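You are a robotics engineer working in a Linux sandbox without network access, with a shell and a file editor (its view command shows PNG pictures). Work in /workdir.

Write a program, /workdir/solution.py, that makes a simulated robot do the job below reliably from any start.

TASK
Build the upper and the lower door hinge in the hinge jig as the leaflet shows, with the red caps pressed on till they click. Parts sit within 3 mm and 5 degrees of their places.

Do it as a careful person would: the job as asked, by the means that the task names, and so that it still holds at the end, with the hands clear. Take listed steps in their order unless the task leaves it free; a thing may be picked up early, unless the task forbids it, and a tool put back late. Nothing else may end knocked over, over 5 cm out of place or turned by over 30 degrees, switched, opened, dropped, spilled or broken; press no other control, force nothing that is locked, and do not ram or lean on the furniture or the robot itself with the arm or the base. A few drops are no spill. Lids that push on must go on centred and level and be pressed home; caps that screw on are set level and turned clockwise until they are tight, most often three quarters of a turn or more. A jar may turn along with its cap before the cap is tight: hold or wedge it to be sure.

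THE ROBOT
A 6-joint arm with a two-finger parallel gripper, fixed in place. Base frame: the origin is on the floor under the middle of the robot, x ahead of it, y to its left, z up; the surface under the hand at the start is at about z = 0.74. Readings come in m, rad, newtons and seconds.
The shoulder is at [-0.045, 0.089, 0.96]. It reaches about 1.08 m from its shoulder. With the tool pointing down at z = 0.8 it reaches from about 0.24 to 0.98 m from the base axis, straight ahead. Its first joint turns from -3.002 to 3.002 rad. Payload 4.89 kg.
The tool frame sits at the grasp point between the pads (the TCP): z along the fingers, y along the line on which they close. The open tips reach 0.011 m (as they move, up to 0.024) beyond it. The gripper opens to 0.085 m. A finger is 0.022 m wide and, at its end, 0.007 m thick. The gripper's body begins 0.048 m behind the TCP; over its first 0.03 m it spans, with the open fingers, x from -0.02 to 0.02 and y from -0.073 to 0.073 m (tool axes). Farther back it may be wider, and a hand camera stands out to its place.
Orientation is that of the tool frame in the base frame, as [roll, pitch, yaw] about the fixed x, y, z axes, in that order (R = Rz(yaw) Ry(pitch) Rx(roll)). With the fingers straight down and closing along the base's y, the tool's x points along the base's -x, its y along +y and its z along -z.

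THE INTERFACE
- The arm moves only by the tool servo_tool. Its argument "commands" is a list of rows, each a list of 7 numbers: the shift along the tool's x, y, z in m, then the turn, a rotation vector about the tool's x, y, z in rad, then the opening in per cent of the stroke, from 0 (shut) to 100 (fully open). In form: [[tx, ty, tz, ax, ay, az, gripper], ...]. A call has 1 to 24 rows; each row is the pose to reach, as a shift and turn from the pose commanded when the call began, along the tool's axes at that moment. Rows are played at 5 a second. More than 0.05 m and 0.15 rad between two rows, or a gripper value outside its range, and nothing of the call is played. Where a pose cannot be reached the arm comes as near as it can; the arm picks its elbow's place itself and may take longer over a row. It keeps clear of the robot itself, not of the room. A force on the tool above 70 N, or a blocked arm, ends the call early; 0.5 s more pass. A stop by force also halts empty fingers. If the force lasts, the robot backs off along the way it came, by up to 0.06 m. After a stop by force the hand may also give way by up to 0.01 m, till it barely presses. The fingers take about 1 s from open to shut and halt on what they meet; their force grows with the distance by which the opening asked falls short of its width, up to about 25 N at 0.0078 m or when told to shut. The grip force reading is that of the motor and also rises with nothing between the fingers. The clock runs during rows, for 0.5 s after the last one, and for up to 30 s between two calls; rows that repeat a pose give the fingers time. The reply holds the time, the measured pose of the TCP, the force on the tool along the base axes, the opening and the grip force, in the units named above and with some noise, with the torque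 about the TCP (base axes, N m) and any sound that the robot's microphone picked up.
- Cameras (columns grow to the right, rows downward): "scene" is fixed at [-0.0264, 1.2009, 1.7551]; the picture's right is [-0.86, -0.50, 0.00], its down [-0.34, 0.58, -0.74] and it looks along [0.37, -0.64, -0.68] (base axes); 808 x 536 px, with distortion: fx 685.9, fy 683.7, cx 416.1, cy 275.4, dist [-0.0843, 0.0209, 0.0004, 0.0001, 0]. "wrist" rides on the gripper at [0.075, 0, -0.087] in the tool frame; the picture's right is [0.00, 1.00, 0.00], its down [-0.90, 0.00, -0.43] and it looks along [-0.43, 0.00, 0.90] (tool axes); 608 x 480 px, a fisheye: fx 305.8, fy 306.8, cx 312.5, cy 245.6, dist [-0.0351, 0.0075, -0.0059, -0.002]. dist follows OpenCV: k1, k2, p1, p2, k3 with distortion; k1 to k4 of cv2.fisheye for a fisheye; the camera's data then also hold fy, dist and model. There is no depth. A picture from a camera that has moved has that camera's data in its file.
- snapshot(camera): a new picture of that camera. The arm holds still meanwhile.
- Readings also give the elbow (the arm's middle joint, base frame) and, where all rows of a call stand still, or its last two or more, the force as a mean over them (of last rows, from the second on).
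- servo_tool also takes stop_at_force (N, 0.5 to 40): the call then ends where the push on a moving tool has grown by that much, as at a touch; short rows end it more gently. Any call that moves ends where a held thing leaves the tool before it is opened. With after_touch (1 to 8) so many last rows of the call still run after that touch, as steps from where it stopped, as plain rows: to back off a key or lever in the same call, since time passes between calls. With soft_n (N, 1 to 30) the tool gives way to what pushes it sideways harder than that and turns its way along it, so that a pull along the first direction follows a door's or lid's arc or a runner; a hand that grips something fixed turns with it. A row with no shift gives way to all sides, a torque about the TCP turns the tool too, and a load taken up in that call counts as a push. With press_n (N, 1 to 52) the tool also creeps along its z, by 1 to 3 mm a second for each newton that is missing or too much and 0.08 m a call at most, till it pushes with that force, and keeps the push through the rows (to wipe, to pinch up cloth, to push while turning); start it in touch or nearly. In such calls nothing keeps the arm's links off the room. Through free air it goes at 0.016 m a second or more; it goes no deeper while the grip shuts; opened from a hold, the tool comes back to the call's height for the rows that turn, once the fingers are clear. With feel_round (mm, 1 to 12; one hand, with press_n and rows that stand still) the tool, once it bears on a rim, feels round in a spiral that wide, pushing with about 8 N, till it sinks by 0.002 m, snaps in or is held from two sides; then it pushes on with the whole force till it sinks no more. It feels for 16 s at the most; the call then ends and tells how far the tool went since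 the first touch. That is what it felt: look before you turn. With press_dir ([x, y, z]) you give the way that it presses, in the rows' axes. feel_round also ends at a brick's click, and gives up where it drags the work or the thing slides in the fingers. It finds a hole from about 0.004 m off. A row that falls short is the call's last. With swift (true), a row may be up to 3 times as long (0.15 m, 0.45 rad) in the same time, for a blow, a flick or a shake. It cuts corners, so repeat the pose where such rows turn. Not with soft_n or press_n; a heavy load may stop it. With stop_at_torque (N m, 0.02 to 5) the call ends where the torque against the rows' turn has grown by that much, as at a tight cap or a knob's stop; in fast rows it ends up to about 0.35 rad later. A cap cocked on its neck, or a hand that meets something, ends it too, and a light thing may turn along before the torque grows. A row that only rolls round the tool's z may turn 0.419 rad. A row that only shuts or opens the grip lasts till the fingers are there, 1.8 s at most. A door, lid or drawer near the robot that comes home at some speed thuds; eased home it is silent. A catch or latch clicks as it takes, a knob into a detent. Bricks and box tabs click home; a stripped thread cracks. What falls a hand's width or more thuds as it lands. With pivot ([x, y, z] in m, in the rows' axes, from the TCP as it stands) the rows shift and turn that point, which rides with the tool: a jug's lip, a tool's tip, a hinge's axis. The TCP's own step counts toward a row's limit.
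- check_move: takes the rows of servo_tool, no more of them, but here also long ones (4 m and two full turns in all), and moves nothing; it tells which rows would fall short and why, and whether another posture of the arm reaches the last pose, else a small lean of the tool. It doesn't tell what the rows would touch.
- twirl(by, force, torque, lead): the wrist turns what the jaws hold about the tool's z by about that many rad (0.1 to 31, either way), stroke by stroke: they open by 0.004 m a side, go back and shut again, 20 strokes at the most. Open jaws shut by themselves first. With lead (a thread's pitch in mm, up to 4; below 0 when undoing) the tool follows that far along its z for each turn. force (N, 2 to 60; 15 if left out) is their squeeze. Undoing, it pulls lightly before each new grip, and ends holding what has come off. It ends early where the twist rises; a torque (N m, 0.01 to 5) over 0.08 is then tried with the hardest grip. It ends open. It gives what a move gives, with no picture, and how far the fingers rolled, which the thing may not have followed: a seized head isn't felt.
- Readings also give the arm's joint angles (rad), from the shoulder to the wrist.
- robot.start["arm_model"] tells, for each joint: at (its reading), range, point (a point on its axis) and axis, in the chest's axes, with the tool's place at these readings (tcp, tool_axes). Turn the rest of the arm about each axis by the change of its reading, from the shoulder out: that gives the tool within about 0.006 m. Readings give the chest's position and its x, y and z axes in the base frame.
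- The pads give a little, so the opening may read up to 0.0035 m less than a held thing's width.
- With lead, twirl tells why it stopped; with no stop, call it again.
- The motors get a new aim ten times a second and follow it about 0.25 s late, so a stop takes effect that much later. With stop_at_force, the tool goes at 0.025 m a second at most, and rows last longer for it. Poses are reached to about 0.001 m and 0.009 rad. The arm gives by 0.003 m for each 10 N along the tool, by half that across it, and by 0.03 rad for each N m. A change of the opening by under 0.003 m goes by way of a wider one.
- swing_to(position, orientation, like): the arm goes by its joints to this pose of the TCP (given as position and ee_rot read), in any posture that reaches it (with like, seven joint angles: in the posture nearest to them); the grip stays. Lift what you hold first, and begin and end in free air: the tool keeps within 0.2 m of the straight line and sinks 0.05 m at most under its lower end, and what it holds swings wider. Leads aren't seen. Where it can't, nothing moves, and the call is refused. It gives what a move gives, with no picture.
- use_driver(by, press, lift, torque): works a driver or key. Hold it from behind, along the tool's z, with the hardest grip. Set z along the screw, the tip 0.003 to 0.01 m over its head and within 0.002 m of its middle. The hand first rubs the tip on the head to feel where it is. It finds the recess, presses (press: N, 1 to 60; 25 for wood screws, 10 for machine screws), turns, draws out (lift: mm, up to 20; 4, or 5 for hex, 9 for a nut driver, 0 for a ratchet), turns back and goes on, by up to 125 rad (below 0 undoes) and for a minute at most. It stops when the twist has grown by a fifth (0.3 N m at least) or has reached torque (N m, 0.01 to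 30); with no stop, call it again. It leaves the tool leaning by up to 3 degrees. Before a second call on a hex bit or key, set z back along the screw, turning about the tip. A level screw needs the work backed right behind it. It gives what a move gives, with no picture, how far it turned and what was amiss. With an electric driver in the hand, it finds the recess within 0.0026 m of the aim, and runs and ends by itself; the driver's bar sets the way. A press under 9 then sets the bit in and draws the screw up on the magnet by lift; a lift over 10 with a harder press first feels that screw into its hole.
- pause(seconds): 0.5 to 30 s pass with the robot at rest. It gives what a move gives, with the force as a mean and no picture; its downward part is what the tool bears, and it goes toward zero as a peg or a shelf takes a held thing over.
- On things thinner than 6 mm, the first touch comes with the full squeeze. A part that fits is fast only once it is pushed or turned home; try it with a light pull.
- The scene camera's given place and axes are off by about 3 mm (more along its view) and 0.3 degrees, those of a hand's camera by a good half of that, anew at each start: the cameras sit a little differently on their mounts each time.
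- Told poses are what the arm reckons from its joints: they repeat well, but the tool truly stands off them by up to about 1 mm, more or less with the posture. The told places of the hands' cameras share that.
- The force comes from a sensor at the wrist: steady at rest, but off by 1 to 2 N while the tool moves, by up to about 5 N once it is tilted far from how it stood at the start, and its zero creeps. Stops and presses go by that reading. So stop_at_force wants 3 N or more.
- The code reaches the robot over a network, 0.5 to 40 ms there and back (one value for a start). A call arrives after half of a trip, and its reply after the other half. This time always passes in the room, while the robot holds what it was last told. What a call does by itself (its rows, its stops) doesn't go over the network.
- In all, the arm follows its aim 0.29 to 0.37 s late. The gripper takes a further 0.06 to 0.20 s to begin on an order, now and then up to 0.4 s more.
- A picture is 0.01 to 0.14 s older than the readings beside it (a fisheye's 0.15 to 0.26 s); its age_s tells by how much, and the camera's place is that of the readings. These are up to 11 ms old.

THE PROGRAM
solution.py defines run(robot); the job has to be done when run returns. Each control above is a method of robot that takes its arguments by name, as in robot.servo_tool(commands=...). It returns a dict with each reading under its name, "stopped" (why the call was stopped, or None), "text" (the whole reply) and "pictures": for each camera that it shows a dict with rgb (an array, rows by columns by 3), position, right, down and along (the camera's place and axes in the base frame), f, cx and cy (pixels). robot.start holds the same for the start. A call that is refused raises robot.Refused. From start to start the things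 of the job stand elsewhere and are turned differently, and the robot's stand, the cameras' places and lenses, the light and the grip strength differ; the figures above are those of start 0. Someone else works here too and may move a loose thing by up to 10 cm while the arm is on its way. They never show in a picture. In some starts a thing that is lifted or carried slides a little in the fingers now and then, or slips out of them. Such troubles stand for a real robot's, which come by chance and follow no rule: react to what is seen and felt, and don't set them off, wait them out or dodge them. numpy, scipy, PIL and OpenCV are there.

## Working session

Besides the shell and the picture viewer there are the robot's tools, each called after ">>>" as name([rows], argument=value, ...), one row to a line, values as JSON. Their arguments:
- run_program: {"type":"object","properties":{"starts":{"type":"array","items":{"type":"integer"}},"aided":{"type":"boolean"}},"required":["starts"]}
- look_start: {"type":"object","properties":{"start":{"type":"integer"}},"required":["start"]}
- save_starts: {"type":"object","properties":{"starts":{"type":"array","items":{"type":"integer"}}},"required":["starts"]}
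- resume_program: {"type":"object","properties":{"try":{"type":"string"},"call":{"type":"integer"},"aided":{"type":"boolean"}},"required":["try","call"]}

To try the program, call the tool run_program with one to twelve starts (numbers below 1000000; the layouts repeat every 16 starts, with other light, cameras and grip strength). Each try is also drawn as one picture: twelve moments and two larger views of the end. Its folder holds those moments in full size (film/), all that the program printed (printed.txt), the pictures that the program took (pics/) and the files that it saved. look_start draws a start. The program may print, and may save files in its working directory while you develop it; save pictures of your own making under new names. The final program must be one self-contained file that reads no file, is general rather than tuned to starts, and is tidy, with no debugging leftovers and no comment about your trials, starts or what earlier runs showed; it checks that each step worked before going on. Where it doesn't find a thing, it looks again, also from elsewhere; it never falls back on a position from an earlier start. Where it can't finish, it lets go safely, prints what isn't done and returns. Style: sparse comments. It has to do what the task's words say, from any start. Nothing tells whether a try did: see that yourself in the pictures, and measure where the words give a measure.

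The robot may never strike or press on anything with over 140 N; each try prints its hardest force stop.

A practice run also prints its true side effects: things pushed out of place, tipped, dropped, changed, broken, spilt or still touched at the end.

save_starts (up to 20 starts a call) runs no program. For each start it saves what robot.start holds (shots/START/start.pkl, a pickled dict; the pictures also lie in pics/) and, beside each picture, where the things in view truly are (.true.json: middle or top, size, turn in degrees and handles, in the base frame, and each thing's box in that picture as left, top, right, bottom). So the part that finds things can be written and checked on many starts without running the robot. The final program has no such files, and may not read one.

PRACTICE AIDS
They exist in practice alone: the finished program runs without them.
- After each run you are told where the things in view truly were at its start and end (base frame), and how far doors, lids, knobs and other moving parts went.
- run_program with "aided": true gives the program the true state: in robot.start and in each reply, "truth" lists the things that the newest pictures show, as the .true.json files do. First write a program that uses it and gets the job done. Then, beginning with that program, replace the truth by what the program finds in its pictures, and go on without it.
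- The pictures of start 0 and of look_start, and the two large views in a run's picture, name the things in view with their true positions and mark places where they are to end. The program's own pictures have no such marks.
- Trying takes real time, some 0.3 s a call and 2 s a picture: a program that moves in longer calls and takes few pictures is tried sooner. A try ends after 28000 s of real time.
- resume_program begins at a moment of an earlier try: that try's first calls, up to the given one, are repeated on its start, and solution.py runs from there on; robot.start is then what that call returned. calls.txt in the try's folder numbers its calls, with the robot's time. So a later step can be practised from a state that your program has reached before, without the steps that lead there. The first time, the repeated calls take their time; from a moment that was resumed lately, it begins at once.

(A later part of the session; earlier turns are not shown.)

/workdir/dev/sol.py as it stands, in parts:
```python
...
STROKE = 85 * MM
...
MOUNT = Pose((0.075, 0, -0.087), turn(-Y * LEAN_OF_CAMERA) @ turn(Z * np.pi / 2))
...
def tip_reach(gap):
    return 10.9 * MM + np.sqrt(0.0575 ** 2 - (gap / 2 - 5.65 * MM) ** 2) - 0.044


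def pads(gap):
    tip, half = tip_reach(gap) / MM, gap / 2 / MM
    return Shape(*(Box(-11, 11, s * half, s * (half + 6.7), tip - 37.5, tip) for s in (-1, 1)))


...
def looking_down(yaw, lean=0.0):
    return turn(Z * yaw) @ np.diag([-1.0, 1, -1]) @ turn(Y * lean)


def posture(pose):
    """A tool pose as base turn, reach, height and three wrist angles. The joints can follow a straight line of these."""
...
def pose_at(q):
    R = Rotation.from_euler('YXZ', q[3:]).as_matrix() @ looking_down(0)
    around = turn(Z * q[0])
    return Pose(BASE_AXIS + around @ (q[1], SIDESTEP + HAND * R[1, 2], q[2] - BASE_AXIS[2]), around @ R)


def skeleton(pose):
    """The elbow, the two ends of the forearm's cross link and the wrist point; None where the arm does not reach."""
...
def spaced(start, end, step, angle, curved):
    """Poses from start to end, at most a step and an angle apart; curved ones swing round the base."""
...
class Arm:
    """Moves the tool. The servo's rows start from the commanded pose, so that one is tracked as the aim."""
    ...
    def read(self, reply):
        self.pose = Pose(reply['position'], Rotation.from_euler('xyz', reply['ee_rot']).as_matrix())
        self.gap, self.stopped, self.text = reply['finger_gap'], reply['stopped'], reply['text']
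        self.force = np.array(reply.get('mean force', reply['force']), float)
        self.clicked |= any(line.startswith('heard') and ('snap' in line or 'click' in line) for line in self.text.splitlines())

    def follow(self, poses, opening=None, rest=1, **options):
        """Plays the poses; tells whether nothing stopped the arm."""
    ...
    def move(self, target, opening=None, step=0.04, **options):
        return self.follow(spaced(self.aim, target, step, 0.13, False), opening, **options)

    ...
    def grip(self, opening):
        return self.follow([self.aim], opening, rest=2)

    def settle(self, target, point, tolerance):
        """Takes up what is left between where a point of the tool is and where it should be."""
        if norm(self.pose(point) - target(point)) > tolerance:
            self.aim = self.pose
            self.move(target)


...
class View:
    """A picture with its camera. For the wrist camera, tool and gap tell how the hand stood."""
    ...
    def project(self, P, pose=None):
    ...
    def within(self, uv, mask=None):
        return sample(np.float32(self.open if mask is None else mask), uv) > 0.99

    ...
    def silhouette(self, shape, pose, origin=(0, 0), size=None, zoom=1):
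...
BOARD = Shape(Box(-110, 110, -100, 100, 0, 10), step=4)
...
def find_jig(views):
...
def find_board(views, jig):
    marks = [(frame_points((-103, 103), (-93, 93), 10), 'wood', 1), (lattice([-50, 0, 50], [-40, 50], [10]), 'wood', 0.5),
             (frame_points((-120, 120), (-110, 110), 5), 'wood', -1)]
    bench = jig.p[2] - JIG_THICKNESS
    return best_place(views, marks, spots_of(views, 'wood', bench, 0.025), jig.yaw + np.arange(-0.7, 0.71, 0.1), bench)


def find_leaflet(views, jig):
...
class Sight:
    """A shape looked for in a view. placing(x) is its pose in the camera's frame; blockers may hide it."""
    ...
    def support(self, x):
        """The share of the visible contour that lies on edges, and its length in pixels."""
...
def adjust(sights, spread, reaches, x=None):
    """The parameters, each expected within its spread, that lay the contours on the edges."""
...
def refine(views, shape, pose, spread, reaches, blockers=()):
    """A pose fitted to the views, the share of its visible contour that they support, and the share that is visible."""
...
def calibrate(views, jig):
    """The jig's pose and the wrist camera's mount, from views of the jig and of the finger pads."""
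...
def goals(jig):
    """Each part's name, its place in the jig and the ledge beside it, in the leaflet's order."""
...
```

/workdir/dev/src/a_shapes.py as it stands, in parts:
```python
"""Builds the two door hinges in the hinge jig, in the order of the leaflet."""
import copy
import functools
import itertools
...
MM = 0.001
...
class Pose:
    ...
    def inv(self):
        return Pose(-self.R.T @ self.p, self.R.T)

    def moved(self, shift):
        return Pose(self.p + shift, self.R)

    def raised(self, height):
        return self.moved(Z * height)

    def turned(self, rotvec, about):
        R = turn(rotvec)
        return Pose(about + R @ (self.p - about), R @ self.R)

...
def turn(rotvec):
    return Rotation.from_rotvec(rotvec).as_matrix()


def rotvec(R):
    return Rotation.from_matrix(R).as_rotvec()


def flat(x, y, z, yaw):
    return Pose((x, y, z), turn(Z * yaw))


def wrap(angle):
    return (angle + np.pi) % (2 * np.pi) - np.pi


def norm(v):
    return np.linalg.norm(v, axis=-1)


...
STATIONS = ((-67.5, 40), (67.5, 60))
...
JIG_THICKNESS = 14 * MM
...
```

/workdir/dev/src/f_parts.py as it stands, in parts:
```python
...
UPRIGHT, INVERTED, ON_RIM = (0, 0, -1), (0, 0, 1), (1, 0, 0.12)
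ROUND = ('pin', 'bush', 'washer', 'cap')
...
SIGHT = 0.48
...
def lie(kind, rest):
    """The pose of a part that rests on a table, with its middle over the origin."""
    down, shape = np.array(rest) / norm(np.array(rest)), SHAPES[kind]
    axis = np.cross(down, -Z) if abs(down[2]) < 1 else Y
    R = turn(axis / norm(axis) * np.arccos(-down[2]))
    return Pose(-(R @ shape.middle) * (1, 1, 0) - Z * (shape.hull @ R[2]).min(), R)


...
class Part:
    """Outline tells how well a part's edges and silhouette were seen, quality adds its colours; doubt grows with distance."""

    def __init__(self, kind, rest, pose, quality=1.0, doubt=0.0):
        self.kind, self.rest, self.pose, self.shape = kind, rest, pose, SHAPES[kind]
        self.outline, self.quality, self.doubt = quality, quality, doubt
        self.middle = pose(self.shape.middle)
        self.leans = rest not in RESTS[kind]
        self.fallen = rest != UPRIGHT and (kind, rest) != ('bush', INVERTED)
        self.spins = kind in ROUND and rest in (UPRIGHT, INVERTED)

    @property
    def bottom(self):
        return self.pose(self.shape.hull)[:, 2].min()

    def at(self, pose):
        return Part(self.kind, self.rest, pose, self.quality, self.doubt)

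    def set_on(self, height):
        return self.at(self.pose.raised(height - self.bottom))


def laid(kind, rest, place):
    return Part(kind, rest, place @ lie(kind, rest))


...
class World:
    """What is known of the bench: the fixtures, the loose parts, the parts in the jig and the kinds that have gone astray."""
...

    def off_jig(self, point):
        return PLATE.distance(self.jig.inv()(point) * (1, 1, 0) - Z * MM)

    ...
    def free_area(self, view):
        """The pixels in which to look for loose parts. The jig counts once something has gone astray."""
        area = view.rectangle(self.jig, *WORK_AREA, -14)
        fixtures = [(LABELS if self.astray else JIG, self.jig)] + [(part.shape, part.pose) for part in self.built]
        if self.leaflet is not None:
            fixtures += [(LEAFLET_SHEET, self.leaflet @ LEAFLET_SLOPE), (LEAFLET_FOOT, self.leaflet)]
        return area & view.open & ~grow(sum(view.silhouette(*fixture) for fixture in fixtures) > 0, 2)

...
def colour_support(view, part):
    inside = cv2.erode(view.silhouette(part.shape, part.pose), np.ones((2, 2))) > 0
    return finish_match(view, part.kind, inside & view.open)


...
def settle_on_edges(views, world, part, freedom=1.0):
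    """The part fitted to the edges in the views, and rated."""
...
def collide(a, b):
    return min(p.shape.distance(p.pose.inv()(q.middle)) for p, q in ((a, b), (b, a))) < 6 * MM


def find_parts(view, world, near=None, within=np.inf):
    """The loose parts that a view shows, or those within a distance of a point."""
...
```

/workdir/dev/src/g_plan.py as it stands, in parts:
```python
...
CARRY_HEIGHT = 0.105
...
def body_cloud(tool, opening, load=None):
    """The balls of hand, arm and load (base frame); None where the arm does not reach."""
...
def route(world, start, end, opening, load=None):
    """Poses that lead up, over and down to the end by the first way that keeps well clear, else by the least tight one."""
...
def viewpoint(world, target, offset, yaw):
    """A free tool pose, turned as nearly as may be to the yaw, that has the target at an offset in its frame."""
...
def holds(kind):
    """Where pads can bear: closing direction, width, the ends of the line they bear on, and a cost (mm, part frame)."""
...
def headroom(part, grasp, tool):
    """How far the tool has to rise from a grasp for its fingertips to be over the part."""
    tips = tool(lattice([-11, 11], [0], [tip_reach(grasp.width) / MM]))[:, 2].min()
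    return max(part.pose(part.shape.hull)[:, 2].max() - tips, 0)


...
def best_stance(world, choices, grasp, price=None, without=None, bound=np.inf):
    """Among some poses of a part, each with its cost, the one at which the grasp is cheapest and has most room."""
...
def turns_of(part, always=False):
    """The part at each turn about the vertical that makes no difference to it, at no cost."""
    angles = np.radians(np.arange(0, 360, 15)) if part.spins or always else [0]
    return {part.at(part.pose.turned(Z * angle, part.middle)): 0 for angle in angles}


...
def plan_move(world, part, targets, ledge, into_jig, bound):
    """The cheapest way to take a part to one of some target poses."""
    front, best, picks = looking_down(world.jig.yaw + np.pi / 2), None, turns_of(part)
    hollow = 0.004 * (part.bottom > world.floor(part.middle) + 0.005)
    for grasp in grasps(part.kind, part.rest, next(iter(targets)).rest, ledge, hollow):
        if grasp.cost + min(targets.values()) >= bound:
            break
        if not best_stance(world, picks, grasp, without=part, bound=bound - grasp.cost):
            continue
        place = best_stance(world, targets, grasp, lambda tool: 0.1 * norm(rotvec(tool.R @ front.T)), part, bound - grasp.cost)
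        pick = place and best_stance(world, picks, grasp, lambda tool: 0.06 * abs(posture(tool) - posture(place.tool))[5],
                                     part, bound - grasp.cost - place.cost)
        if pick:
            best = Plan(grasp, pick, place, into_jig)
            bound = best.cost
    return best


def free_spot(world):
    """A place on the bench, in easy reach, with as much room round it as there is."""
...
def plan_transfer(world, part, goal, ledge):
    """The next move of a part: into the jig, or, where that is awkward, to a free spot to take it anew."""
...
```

View /workdir/tmp/a.png

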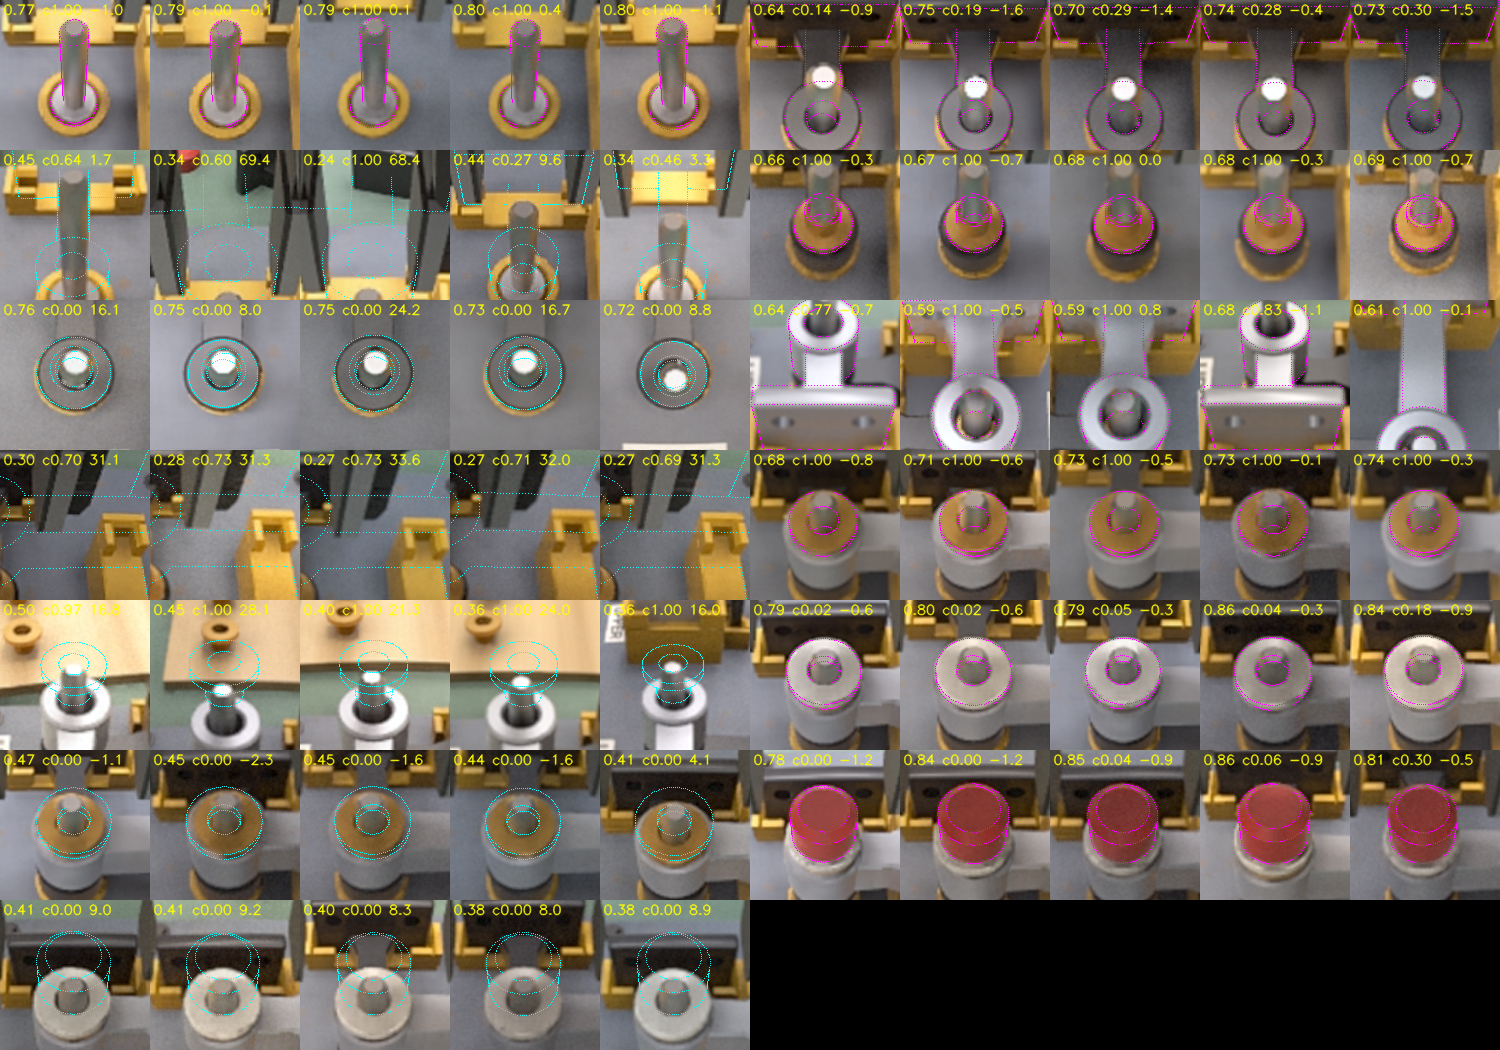

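```bash
cd /workdir/dev; cat > src/h_job.py <<'E'


# ---------------------------------------------------------------- the job

# The leaflet's steps: part, which way up, turn, height of its seat over the jig, and how far the fingers stay over that.
LEAFLET_STEPS = (('pin', UPRIGHT, 0, 0, 0), ('bracket', UPRIGHT, 0, 5.6, 0), ('bush', UPRIGHT, 0, 25.6, 0),
                 ('leaf', UPRIGHT, -np.pi / 2, 29.6, 0), ('bush', INVERTED, 0, 43.6, 12),
                 ('washer', UPRIGHT, 0, 59.6, -2), ('cap', UPRIGHT, 0, 64.5, 0))
PIN_TIP, RING_HEIGHT = 74 * MM, 4 * MM
SURVEY = ((-0.33, -0.14), (-0.33, 0.15), (0.0, 0.17), (0.33, 0.15), (0.33, -0.14), (0.0, -0.17))
MOST_TRIES = 14


class Step:
    """A part's place in the jig. Perched is the part, with a view of it, while it is on its pin but not on its seat."""

    def __init__(self, name, goal, ledge, entry):
        self.name, self.goal, self.ledge, self.entry = name, goal, ledge, entry
        self.tries, self.trouble, self.perched = 0, None, None


def steps_for(jig):
    for name, rest, yaw, seat, ledge in LEAFLET_STEPS:
        for (x, _), size, hinge in zip(STATIONS, ('short', 'long'), ('upper', 'lower')):
            kind = name if name in ROUND else f'{size} {name}'
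            pose = jig @ flat(x * MM, 0, seat * MM, yaw) @ Pose(lie(kind, rest).p * Z, lie(kind, rest).R)
            yield Step(f"{'top ' * (rest == INVERTED)}{name} of the {hinge} hinge", Part(kind, rest, pose), ledge * MM,
                       RING_HEIGHT if name == 'pin' else PIN_TIP - seat * MM)


class Trouble(Exception):
    """A step went wrong; it may be tried again."""


def tool_yaw(tool):
    return np.arctan2(-tool.R[0, 1], tool.R[1, 1])


def seen_at(distance, angle, aside):
    """The point of the tool frame at a distance from the camera, some way towards the fingers and aside."""
    return MOUNT.p + distance * turn((-aside, -angle, 0)) @ Z


def find_in_jig(views, world, step, highest=0.0):
    """A step's part as the views show it, on its seat or up to a height over it; None if they do not show it there."""
    goal, best, most = step.goal, None, 0.53
    screens = [thing for thing in world.screens(goal.middle) if thing[1] is not goal.pose]
    for height in np.arange(0, highest + MM, 0.004) if views else ():
        spread = np.array([0.5 * MM, 0.5 * MM, 0.0015, 0.015, 0.015, 0.02]) * (3 if height else 1)
        pose, share, _ = refine(views, goal.shape, goal.pose.raised(height), spread, (5, 4, 3, 2)[not height:], screens)
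        if goal.kind == 'bush':
            share *= 0.35 + 0.65 * np.mean([colour_support(view, goal.at(pose)) for view in views])
        if share - 0.05 * bool(height) > most and pose.p[2] > goal.pose.p[2] - 0.003:
            best, most = goal.at(pose), share - 0.05 * bool(height)
    return best


def is_seated(part, goal):
    return part is not None and norm(part.pose.p - goal.pose.p) < 0.0028 and norm(rotvec(part.pose.R @ goal.pose.R.T)) < 0.08


class Builder:
    def __init__(self, robot):
        self.robot, self.arm = robot, Arm(robot)
        self.mount, self.tint = MOUNT, None
        self.world = self.load = self.grasp = None
        self.steps, self.surveys = [], 0

    # ------------------------------------------------------------ moving and looking

    def picture(self, camera='wrist'):
        picture = self.robot.snapshot(camera=camera)['pictures'][camera]
        return View(picture, self.arm.pose, self.arm.gap, self.mount, self.tint) if camera == 'wrist' else View(picture)

    def travel(self, target, opening=None):
        width = self.arm.gap if opening is None else opening
        path = route(self.world, self.arm.aim, target, width, self.load)
        if path is None:
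            raise Trouble('there is no clear way for the arm')
        self.arm.follow(path, opening, rest=2)
        self.confirm_load()
        if self.arm.stopped or norm(self.arm.pose.p - target.p) > 0.01:
            raise Trouble('the arm was held up on its way')

    def rise(self):
        lowest = body_cloud(self.arm.aim, self.arm.gap, self.load)
        lowest = self.arm.aim.p[2] - 0.05 if lowest is None else (lowest[:, 2] - lowest[:, 3]).min()
        height = self.world.bench + CARRY_HEIGHT - lowest
        if height > MM:
            first = self.arm.aim.raised(min(height, 0.012))
            self.arm.follow([first] + spaced(first, self.arm.aim.raised(height), 0.03, 0.1, False), rest=2)

    def look_at(self, target, distance, angle, yaws, aside=0.0):
        """Views of a point with the tool at about these yaws, as far as the arm gets there."""
        base, views = posture(self.arm.aim)[0], []
        for yaw in sorted(yaws, key=lambda yaw: wrap(yaw - base), reverse=bool(wrap(tool_yaw(self.arm.aim) - base) > 0)):
            tool = viewpoint(self.world, target, seen_at(distance, angle, aside), yaw)
            if tool is not None:
                with contextlib.suppress(Trouble):
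                    self.travel(tool, STROKE)
                    views.append(self.picture())
        self.world.views = (self.world.views + views)[-12:]
        return views

    def look_at_jig(self, spin=0.0):
        return self.look_at(self.world.jig((0.015, 0.015, 0.03)), 0.21, 0.15, self.world.front + spin + np.array([-1.2, 1.2]))

    # ------------------------------------------------------------ finding things

    def locate_jig(self):
        """Finds the jig from afar; where the arm hides it, the arm draws back and looks from other sides."""
        start, arm = self.robot.start['pictures'], self.arm
        scene, wrist = View(start['scene']), View(start['wrist'], arm.pose, arm.gap)
        self.tint = wrist.tint
        for spin in (0, 1.5, -1.5, 2.8, None):
            jig, quality = max((find_jig([view]) for view in (scene, wrist)), key=lambda found: found[1])
            if quality > 0.38:
                return jig, scene
            if spin is not None:
                base = posture(arm.aim)[0]
                arm.follow(spaced(arm.aim, pose_at([base, 0.42, 1.2, -0.3, 0, spin]), 0.045, 0.135, True), STROKE, rest=2)
                scene, wrist = self.picture('scene'), self.picture()
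        raise Trouble('the jig is not to be seen')

    def get_bearings(self):
        """Measures the jig, and the wrist camera's seat with it, from four sides."""
        jig, scene = self.locate_jig()
        world = self.world = World(jig)
        self.find_fixtures([scene])
        for attempt in range(3):
            views = self.look_at(world.jig((0.025, 0.01, 0.015)), 0.17, 0.3, world.front + attempt + np.arange(4) * np.pi / 2)
            jig, quality = find_jig(views)
            world.jig = jig if quality > 0.4 else world.jig
            jig, mount, quality = calibrate(views, world.jig)
            if quality > 0.6:
                world.jig, world.views, self.mount = jig, [], mount
                return
        raise Trouble('the jig could not be measured')

    def find_fixtures(self, views):
        world = self.world
        board, quality = find_board(views, world.jig)
        if quality > 0.25:
            world.board = board
            if views[0].fisheye:
                world.board, _, _ = refine(views, BOARD, board, (0.005, 0.005, 1e-4, 1e-4, 1e-4, 0.03), (6, 4, 3, 2),
                                           world.screens(world.jig.p))
        leaflet, quality = find_leaflet(views, world.jig)
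        if quality > 0.25:
            world.leaflet = leaflet

    def survey(self):
        """Looks over the whole bench, each time from somewhat different places."""
        world, views = self.world, []
        shift, spin, distance = (((0, 0), 0, 0.29), ((0.08, 0.05), 1.2, 0.25), ((-0.08, -0.05), -1.2, 0.25))[self.surveys % 3]
        self.surveys += 1
        for place in SURVEY:
            views += self.look_at(world.jig((*np.add(place, shift), -JIG_THICKNESS)), distance, 0.12, [world.front + spin])
        self.find_fixtures(views)
        for view in views:
            self.notice(view)

    def notice(self, view, near=None, within=np.inf):
        """Brings the list of loose parts up to date with a view; returns those that it saw."""
        world = self.world
        found, known, figure = find_parts(view, world, near, within), world.free_area(view), world.figure(view)
        for old in list(world.loose):
            twins = [new for new in found if collide(new, old) or norm((new.middle - old.middle)[:2]) < 0.015]
            distance = norm(old.middle - view.pose.p)
            in_view = distance < SIGHT and view.within(view.project(old.pose(old.shape.hull)), known).mean() > 0.8
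            searched = (near is None or norm((old.middle - near)[:2]) < within) and distance < 1.15 * old.doubt
            if in_view and searched and not twins:
                again = settle_on_edges([view], world, old)
                twins = [again] if again.outline > 0.62 else []
                found += twins
            if twins and old.doubt < 0.8 * min(new.doubt for new in twins) and old.quality > 0.62:
                found = [new for new in found if new not in twins]
            elif twins or in_view and (figure[view.silhouette(old.shape, old.pose) > 0].mean() < 0.12 or searched and old.quality < 0.7):
                world.loose.remove(old)
        world.loose += found
        return found

    def look_round(self, place):
        """Takes stock of the parts about a place."""
        place = place * (1, 1, 0) + Z * self.world.bench
        for view in self.look_at(place, 0.25, 0.1, tool_yaw(self.arm.aim) + np.array([0, 2.2])):
            self.notice(view, place, 0.22)

    def candidates(self, goal, choosy):
        """The loose parts that would do for a goal, the most promising first."""
        perched = [step.perched[0] for step in self.steps if step.perched]
        parts = [part for part in self.world.loose if part.kind == goal.kind and part not in perched
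                 and not (choosy and part.kind == 'bush' and part.spins and part.rest != goal.rest and part.kind not in self.world.astray)]
        return sorted(parts, key=lambda part: 0.3 * (part.rest != goal.rest) + 0.3 * (part.spins and part.rest != goal.rest)
                      - min(part.quality, 0.7) + 0.1 * norm((part.middle - self.arm.pose.p)[:2]) - (self.world.off_jig(part.middle) < 0)
                      + 0.25 * sum(norm(tool.p - part.middle) < 0.06 for tool in self.world.shunned))

    def suspects(self, goal):
        """The parts seen only from afar that may have been taken for something else."""
        kinds = [part.kind for part in self.world.loose + self.world.built]
        return [part for part in self.world.loose if (part.kind in ROUND) == (goal.kind in ROUND) and part.doubt > 0.24
                and (part.quality < 0.62 or part.fallen or kinds.count(part.kind) > sum(s.goal.kind == part.kind for s in self.steps))]

    def seek(self, step):
        """A part for a step, as seen just now from close by, and that view."""
        world, goal, surveys = self.world, step.goal, 0
        for attempt in range(12):
            parts = self.candidates(goal, not surveys) or self.suspects(goal)
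            if not parts and surveys == 2:
                break
            if not parts:
                if surveys:
                    world.astray.add(goal.kind)
                self.survey()
                surveys += 1
                continue
            part = parts[0]
            plan = part.kind == goal.kind and not part.fallen and plan_move(world, part, turns_of(goal), step.ledge, True, np.inf)
            yaw = tool_yaw(plan.pick.tool if plan else self.arm.aim) + 0.9 * (attempt // 2 + step.tries // 3)
            views = self.look_at(part.middle, 0.2, 0.05, [yaw], 0.35 * (-1) ** (attempt + step.tries))
            part.doubt = np.inf
            found = self.notice(views[0], part.middle, 0.15) if views else []
            world.loose = [other for other in world.loose if other is not part]
            for new in self.candidates(goal, not surveys):
                if new in found and norm((new.middle - part.middle)[:2]) < 0.04 and new.doubt < 0.26 + 0.05 * attempt:
                    return new, views[0]
            if part.kind == goal.kind and not any(new.kind == goal.kind and norm(new.middle - part.middle) < 0.12 for new in found):
                self.look_round(part.middle)
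        raise Trouble('it is nowhere to be seen')

    # ------------------------------------------------------------ handling

    def take(self, part, plan, view):
        """Hovers over the part, makes sure that it is still there, and grips it."""
        arm, world, grasp, pick = self.arm, self.world, plan.grasp, plan.pick
        height = max(headroom(part, grasp, pick.tool) + 0.016, 0.035)
        world.shunned.append(pick.tool)
        self.travel(pick.tool.raised(height), pick.opening)
        close = self.picture()
        now = settle_on_edges([close], world, pick.part, 0.7)
        if now.outline < 0.45 or norm(now.middle - part.middle) > 0.003:
            raise Trouble('it is no longer where it was')
        now = settle_on_edges([view, close], world, now, 0.6)
        tool = now.pose @ grasp.tool
        arm.move(tool.raised(height - 0.008))
        arm.move(tool, stop_at_force=6)
        if arm.pose.p[2] > tool.p[2] + 0.002:
            raise Trouble('the fingers met something')
        arm.settle(tool, Z * 0.02, 0.9 * MM)
        off = (arm.pose.inv() @ now.pose)(grasp.point) - grasp.tool.inv()(grasp.point)
        arm.grip(0)
        if not -0.0036 < arm.gap - grasp.width < 0.0016:
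            arm.grip(pick.opening)
            raise Trouble('the fingers did not close on it as they should')
        world.shunned.pop()
        world.loose.remove(part)
        self.load, self.grasp = plan.place.part.at(grasp.tool.inv().moved(off * (1, 0, 1))), grasp
        self.rise()
        self.confirm_load()

    def confirm_load(self):
        if self.load is not None and (self.arm.gap < self.grasp.width - 0.004 or 'left the tool' in (self.arm.stopped or '')):
            self.world.astray.add(self.load.kind)
            self.load = None
            raise Trouble('it slipped from the fingers')

    def measure_load(self):
        """Looks whether the part has slid down or swung between the pads, and takes that into account."""
        view, load = self.picture(), self.load
        point, camera, down = load.pose(self.grasp.point), self.mount.inv(), -Z @ view.tool.R * (1, 0, 1)
        held = lambda x: load.pose.turned(Y * x[2], point).moved(np.cross(Y, down) * x[0] + down * x[1])
        sight = Sight(view, load.shape, lambda x: camera @ held(x), [(pads(view.gap), view.tool)], view.beside_links)
        x = adjust([sight], (0.3 * MM, 0.3 * MM, 0.005), (3, 2))
        plain = best = sight.support(x)[0]
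        for slide, swing in itertools.product((0, 0.003, 0.006, 0.009), (0, -0.12, 0.12)):
            trial = adjust([sight], (0.15 * MM, 0.004, 0.1), (5, 3, 2), (0, slide, swing))
            share = sight.support(trial)[0]
            if share > max(best, plain + 0.12):
                x, best = trial, share
        self.load = load.at(held(x))
        self.load.quality = best

    def aim_load(self, target, entry):
        """Brings the load over its target; returns the tool's pose at the seat."""
        self.travel((target.pose @ self.load.pose.inv()).raised(entry + 0.016))
        self.measure_load()
        seat = target.pose @ self.load.pose.inv()
        if skeleton(seat) is None:
            raise Trouble('it has swung too far in the fingers')
        self.arm.move(seat.raised(entry + 0.003))
        self.arm.settle(seat.raised(entry + 0.003), self.load.pose.p, 0.7 * MM)
        self.confirm_load()
        return seat

    def lower(self, seat, entry):
        """Lowers the load by touch, slowly where it may catch; tells how far short of the seat it stopped."""
        arm = self.arm
        heights, height = [], arm.aim.p[2] - seat.p[2]
        while height > -0.005:
            height -= 0.002 if height > entry - 0.004 or height < 0.018 else 0.005
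            heights.append(arm.aim.raised(seat.p[2] + height - arm.aim.p[2]))
        if heights:
            arm.follow(heights, stop_at_force=5)
        self.confirm_load()
        return arm.pose.p[2] - seat.p[2]

    def let_go(self, opening):
        self.arm.grip(opening)
        self.load = None
        self.rise()

    def set_down(self, place):
        self.lower(self.aim_load(place.part, 0.003), 0.003)
        self.let_go(place.opening)
        self.world.loose.append(Part(place.part.kind, place.part.rest, place.part.pose, 0.7, 0.3))

    def insert(self, step, place):
        """Puts the load on its seat in the jig; tells whether it was felt to get there."""
        arm, entry = self.arm, step.entry
        tolerance = 0.0022 if step.goal.kind == 'pin' else 0.004
        arm.clicked = False
        for _ in range(3):
            seat = self.aim_load(place.part, entry)
            short = self.lower(seat, entry)
            for _ in range(3):
                if short < tolerance or arm.clicked:
                    break
                arm.follow([arm.aim], rest=2, press_n=9, feel_round=3, press_dir=list(map(float, -Z @ arm.aim.R)))
                self.confirm_load()
                before, short = short, self.lower(seat, entry)
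                if short > before - 0.001:
                    break
            if short < max(entry - 0.005, tolerance) or arm.clicked:
                break
            arm.shift(Z * 0.015)
        else:
            self.world.shunned.append(place.tool)
            raise Trouble('it does not go on')
        if step.goal.kind == 'cap':
            self.press(15)
        self.let_go(place.opening)
        return arm.clicked if step.goal.kind == 'cap' else abs(short) < tolerance

    def press(self, force):
        """Pushes down, a little at a time, till the cap clicks or the force is reached."""
        arm, pushed = self.arm, 0
        while not arm.clicked and arm.force[2] < force and pushed < force / 1500:
            pushed += 0.003
            arm.shift(-Z * 0.003, rest=2)
        if arm.force[2] > 4:
            arm.shift(Z * min(pushed, arm.force[2] / 2500))

    def press_cap(self, cap, goal):
        """Presses on a cap's top with the shut fingertips; tells whether it clicked or would go no further."""
        arm = self.arm
        top = Pose(goal.pose(Z * (goal.shape.high[2] + tip_reach(0))), looking_down(self.world.front))
        self.travel(top.raised(cap.pose.p[2] - goal.pose.p[2] + 0.02), 0)
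        arm.move(top.raised(-0.003), step=0.003, stop_at_force=5)
        arm.clicked = False
        self.press(45)
        home = arm.clicked or abs(arm.pose.p[2] - top.p[2]) < 0.0015
        self.rise()
        return home

    def free_hand(self):
        """Takes the hand up, and sets down what it still holds."""
        self.rise()
        self.confirm_load()
        if self.load is not None:
            spot = laid(self.load.kind, self.load.rest, free_spot(self.world))
            place = best_stance(self.world, turns_of(spot, True), self.grasp, lambda tool: norm(rotvec(tool.R @ self.arm.aim.R.T)))
            if place is None:
                raise Trouble('there is no place to set it down')
            self.set_down(place)

    # ------------------------------------------------------------ the steps

    def work_on(self, step):
        """Takes a part into the jig or, if it lies awkwardly, one move nearer to that."""
        world, perched, step.perched = self.world, step.perched, None
        part, view = perched or self.seek(step)
        plan = plan_transfer(world, part, step.goal, step.ledge)
        if plan is None:
            return self.make_room(part)
        self.take(part, plan, view)
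        if not plan.into_jig:
            return self.set_down(plan.place)
        felt = self.insert(step, plan.place)
        if felt and is_seated(find_in_jig([self.picture()], world, step), step.goal):
            world.built.append(step.goal)
        else:
            self.inspect(step, felt)

    def make_room(self, part):
        """Moves the nearest neighbour of a part that the hand cannot get at to a free spot."""
        world = self.world
        for other in sorted(world.loose, key=lambda other: norm(other.middle - part.middle))[1:4]:
            targets = turns_of(laid(other.kind, other.rest, free_spot(world)), True)
            plan = norm(other.middle - part.middle) < 0.1 and plan_move(world, other, targets, 0, False, np.inf)
            if plan:
                self.take(other, plan, world.views[-1])
                return self.set_down(plan.place)
        world.shunned.append(part.pose)
        raise Trouble('the hand cannot get at it')

    def inspect(self, step, felt=False):
        """Looks at the jig: do bare pins still stand, is the step's part on its pin, and what lies about there?"""
        world, views = self.world, self.look_at_jig(0.4 * (step.tries % 3 - 1))
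        for pin, bracket in zip(self.steps[:2], self.steps[2:4]):
            if pin.goal in world.built and bracket.goal not in world.built and views and not find_in_jig(views, world, pin):
                if bracket is not step or not find_in_jig(views, world, step, step.entry):
                    world.built.remove(pin.goal)
                    world.astray.add('pin')
        part = find_in_jig(views, world, step, step.entry)
        if part and step.goal.kind == 'cap' and not felt:
            done = self.press_cap(part, step.goal)
        else:
            done = is_seated(part, step.goal) or felt and part is None and step.goal.kind != 'pin'
        if done:
            world.built.append(step.goal)
            return
        world.astray.add(step.goal.kind)
        for view in views:
            self.notice(view, world.jig((0.03, 0.02, 0)), 0.22)
        if part:
            world.loose = [other for other in world.loose if not collide(other, part)] + [part]
            step.perched, step.trouble = (part, views[-1]), 'it does not go down to its seat'

    def recover(self, step):
        """After a mishap: frees the hand and looks at what has happened."""
        world, place = self.world, self.arm.pose.p
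        self.free_hand()
        world.views = []
        if world.off_jig(place) < 0.1 and step.goal.kind in world.astray:
            self.inspect(step)
        if step.goal not in world.built and not step.perched:
            self.look_round(place)

    def check_hinges(self):
        """The steps whose parts are not seen in their places, of those that can be seen at the end."""
        steps = [step for step in self.steps if step.goal.kind not in ('pin', 'bush', 'washer')]
        for spin in (0, 0.7, -0.7):
            views = self.look_at_jig(spin) if steps else []
            steps = [step for step in steps if not is_seated(find_in_jig(views, self.world, step), step.goal)]
        return steps

    def left_to_do(self):
        return [step for step in self.steps if step.goal not in self.world.built]

    def build(self):
        self.get_bearings()
        self.steps = list(steps_for(self.world.jig))
        self.survey()
        while self.left_to_do():
            step = self.left_to_do()[0]
            step.tries += 1
            if step.tries > MOST_TRIES:
                raise Trouble(f'at the {step.name}, {step.trouble or "it does not get there"}')
            try:
                self.work_on(step)
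            except (Trouble, self.robot.Refused) as trouble:
                step.trouble = trouble
                for _ in range(3):
                    with contextlib.suppress(Trouble, self.robot.Refused):
                        self.recover(step)
                        break
                if self.load is not None:
                    raise

    def withdraw(self):
        """Lets go of what the hand may still hold, on the first thing below it, and takes the hand clear."""
        if self.load is not None:
            self.arm.shift(-Z * 0.15, step=0.01, stop_at_force=5)
            self.let_go(self.grasp.width + 0.014)
        if self.world is not None:
            self.rise()
            if skeleton(self.arm.aim.raised(0.06)) is not None:
                self.arm.shift(Z * 0.06)


def run(robot):
    builder = Builder(robot)
    try:
        builder.build()
        unseen = ', '.join(step.name for step in builder.check_hinges())
        print(f'All parts are fitted, but these are not seen in their places: {unseen}.' if unseen else 'Both hinges are built.')
    except (Trouble, robot.Refused) as trouble:
        left = ', '.join(step.name for step in builder.left_to_do()) if builder.steps else 'both hinges'
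        print(f'Stopped: {trouble}. Not done: {left}.')
    finally:
        builder.withdraw()
E
python - <<'E'
def sub(f,a,b,n=1):
    s=open(f).read(); assert s.count(a)>=1,(f,a); open(f,'w').write(s.replace(a,b) if n==0 else s.replace(a,b,n))
sub('src/a_shapes.py',"import copy\n","import contextlib\nimport copy\n")
sub('src/f_parts.py',"    def off_jig(self","""    @property
    def front(self):
        \"\"\"The tool's yaw when it faces the jig from the front.\"\"\"
        return self.jig.yaw + np.pi / 2

    def off_jig(self""")
sub('src/g_plan.py',"looking_down(world.jig.yaw + np.pi / 2)","looking_down(world.front)")
open('t1.py','a').write("def goals(jig): return [(s.name,s.goal,s.ledge) for s in steps_for(jig)]\nSTEPS=LEAFLET_STEPS\n")
E
python build.py; time python t16.py a
```

```text
survey {'ok': 409, 'wrong': 7, 'miss': 1, 'ghost': 2} time [2.3 4.5 6.4] q ok [0.5  0.58 0.66 0.78]
over {'ok': 366, 'wrong': 2, 'miss': 0, 'ghost': 1} time [0.7 2.6 5. ] q ok [0.45 0.55 0.65 0.78]
[((False, 'long leaf/0', 'short leaf/0'), 2), ((True, '', 'pin/1'), 1), ((False, 'bush/0', 'bush/3'), 1), ((False, 'pin/1', None), 1), ((True, 'bush/1', 'bush/3'), 1), ((False, '', 'pin/1'), 1), ((False, 'long bracket/0', 'short bracket/0'), 1), ((False, '', 'pin/0'), 1), ((False, 'cap/0', 'cap/1'), 1), ((False, 'long bracket/0', 'short bracket/4'), 1), ((False, 'washer/0', 'bush/1'), 1), ((True, 'bush/1', 'bush/0'), 1)]
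4
real	3m0.362s
user	5m50.746s
sys	0m0.737s
```

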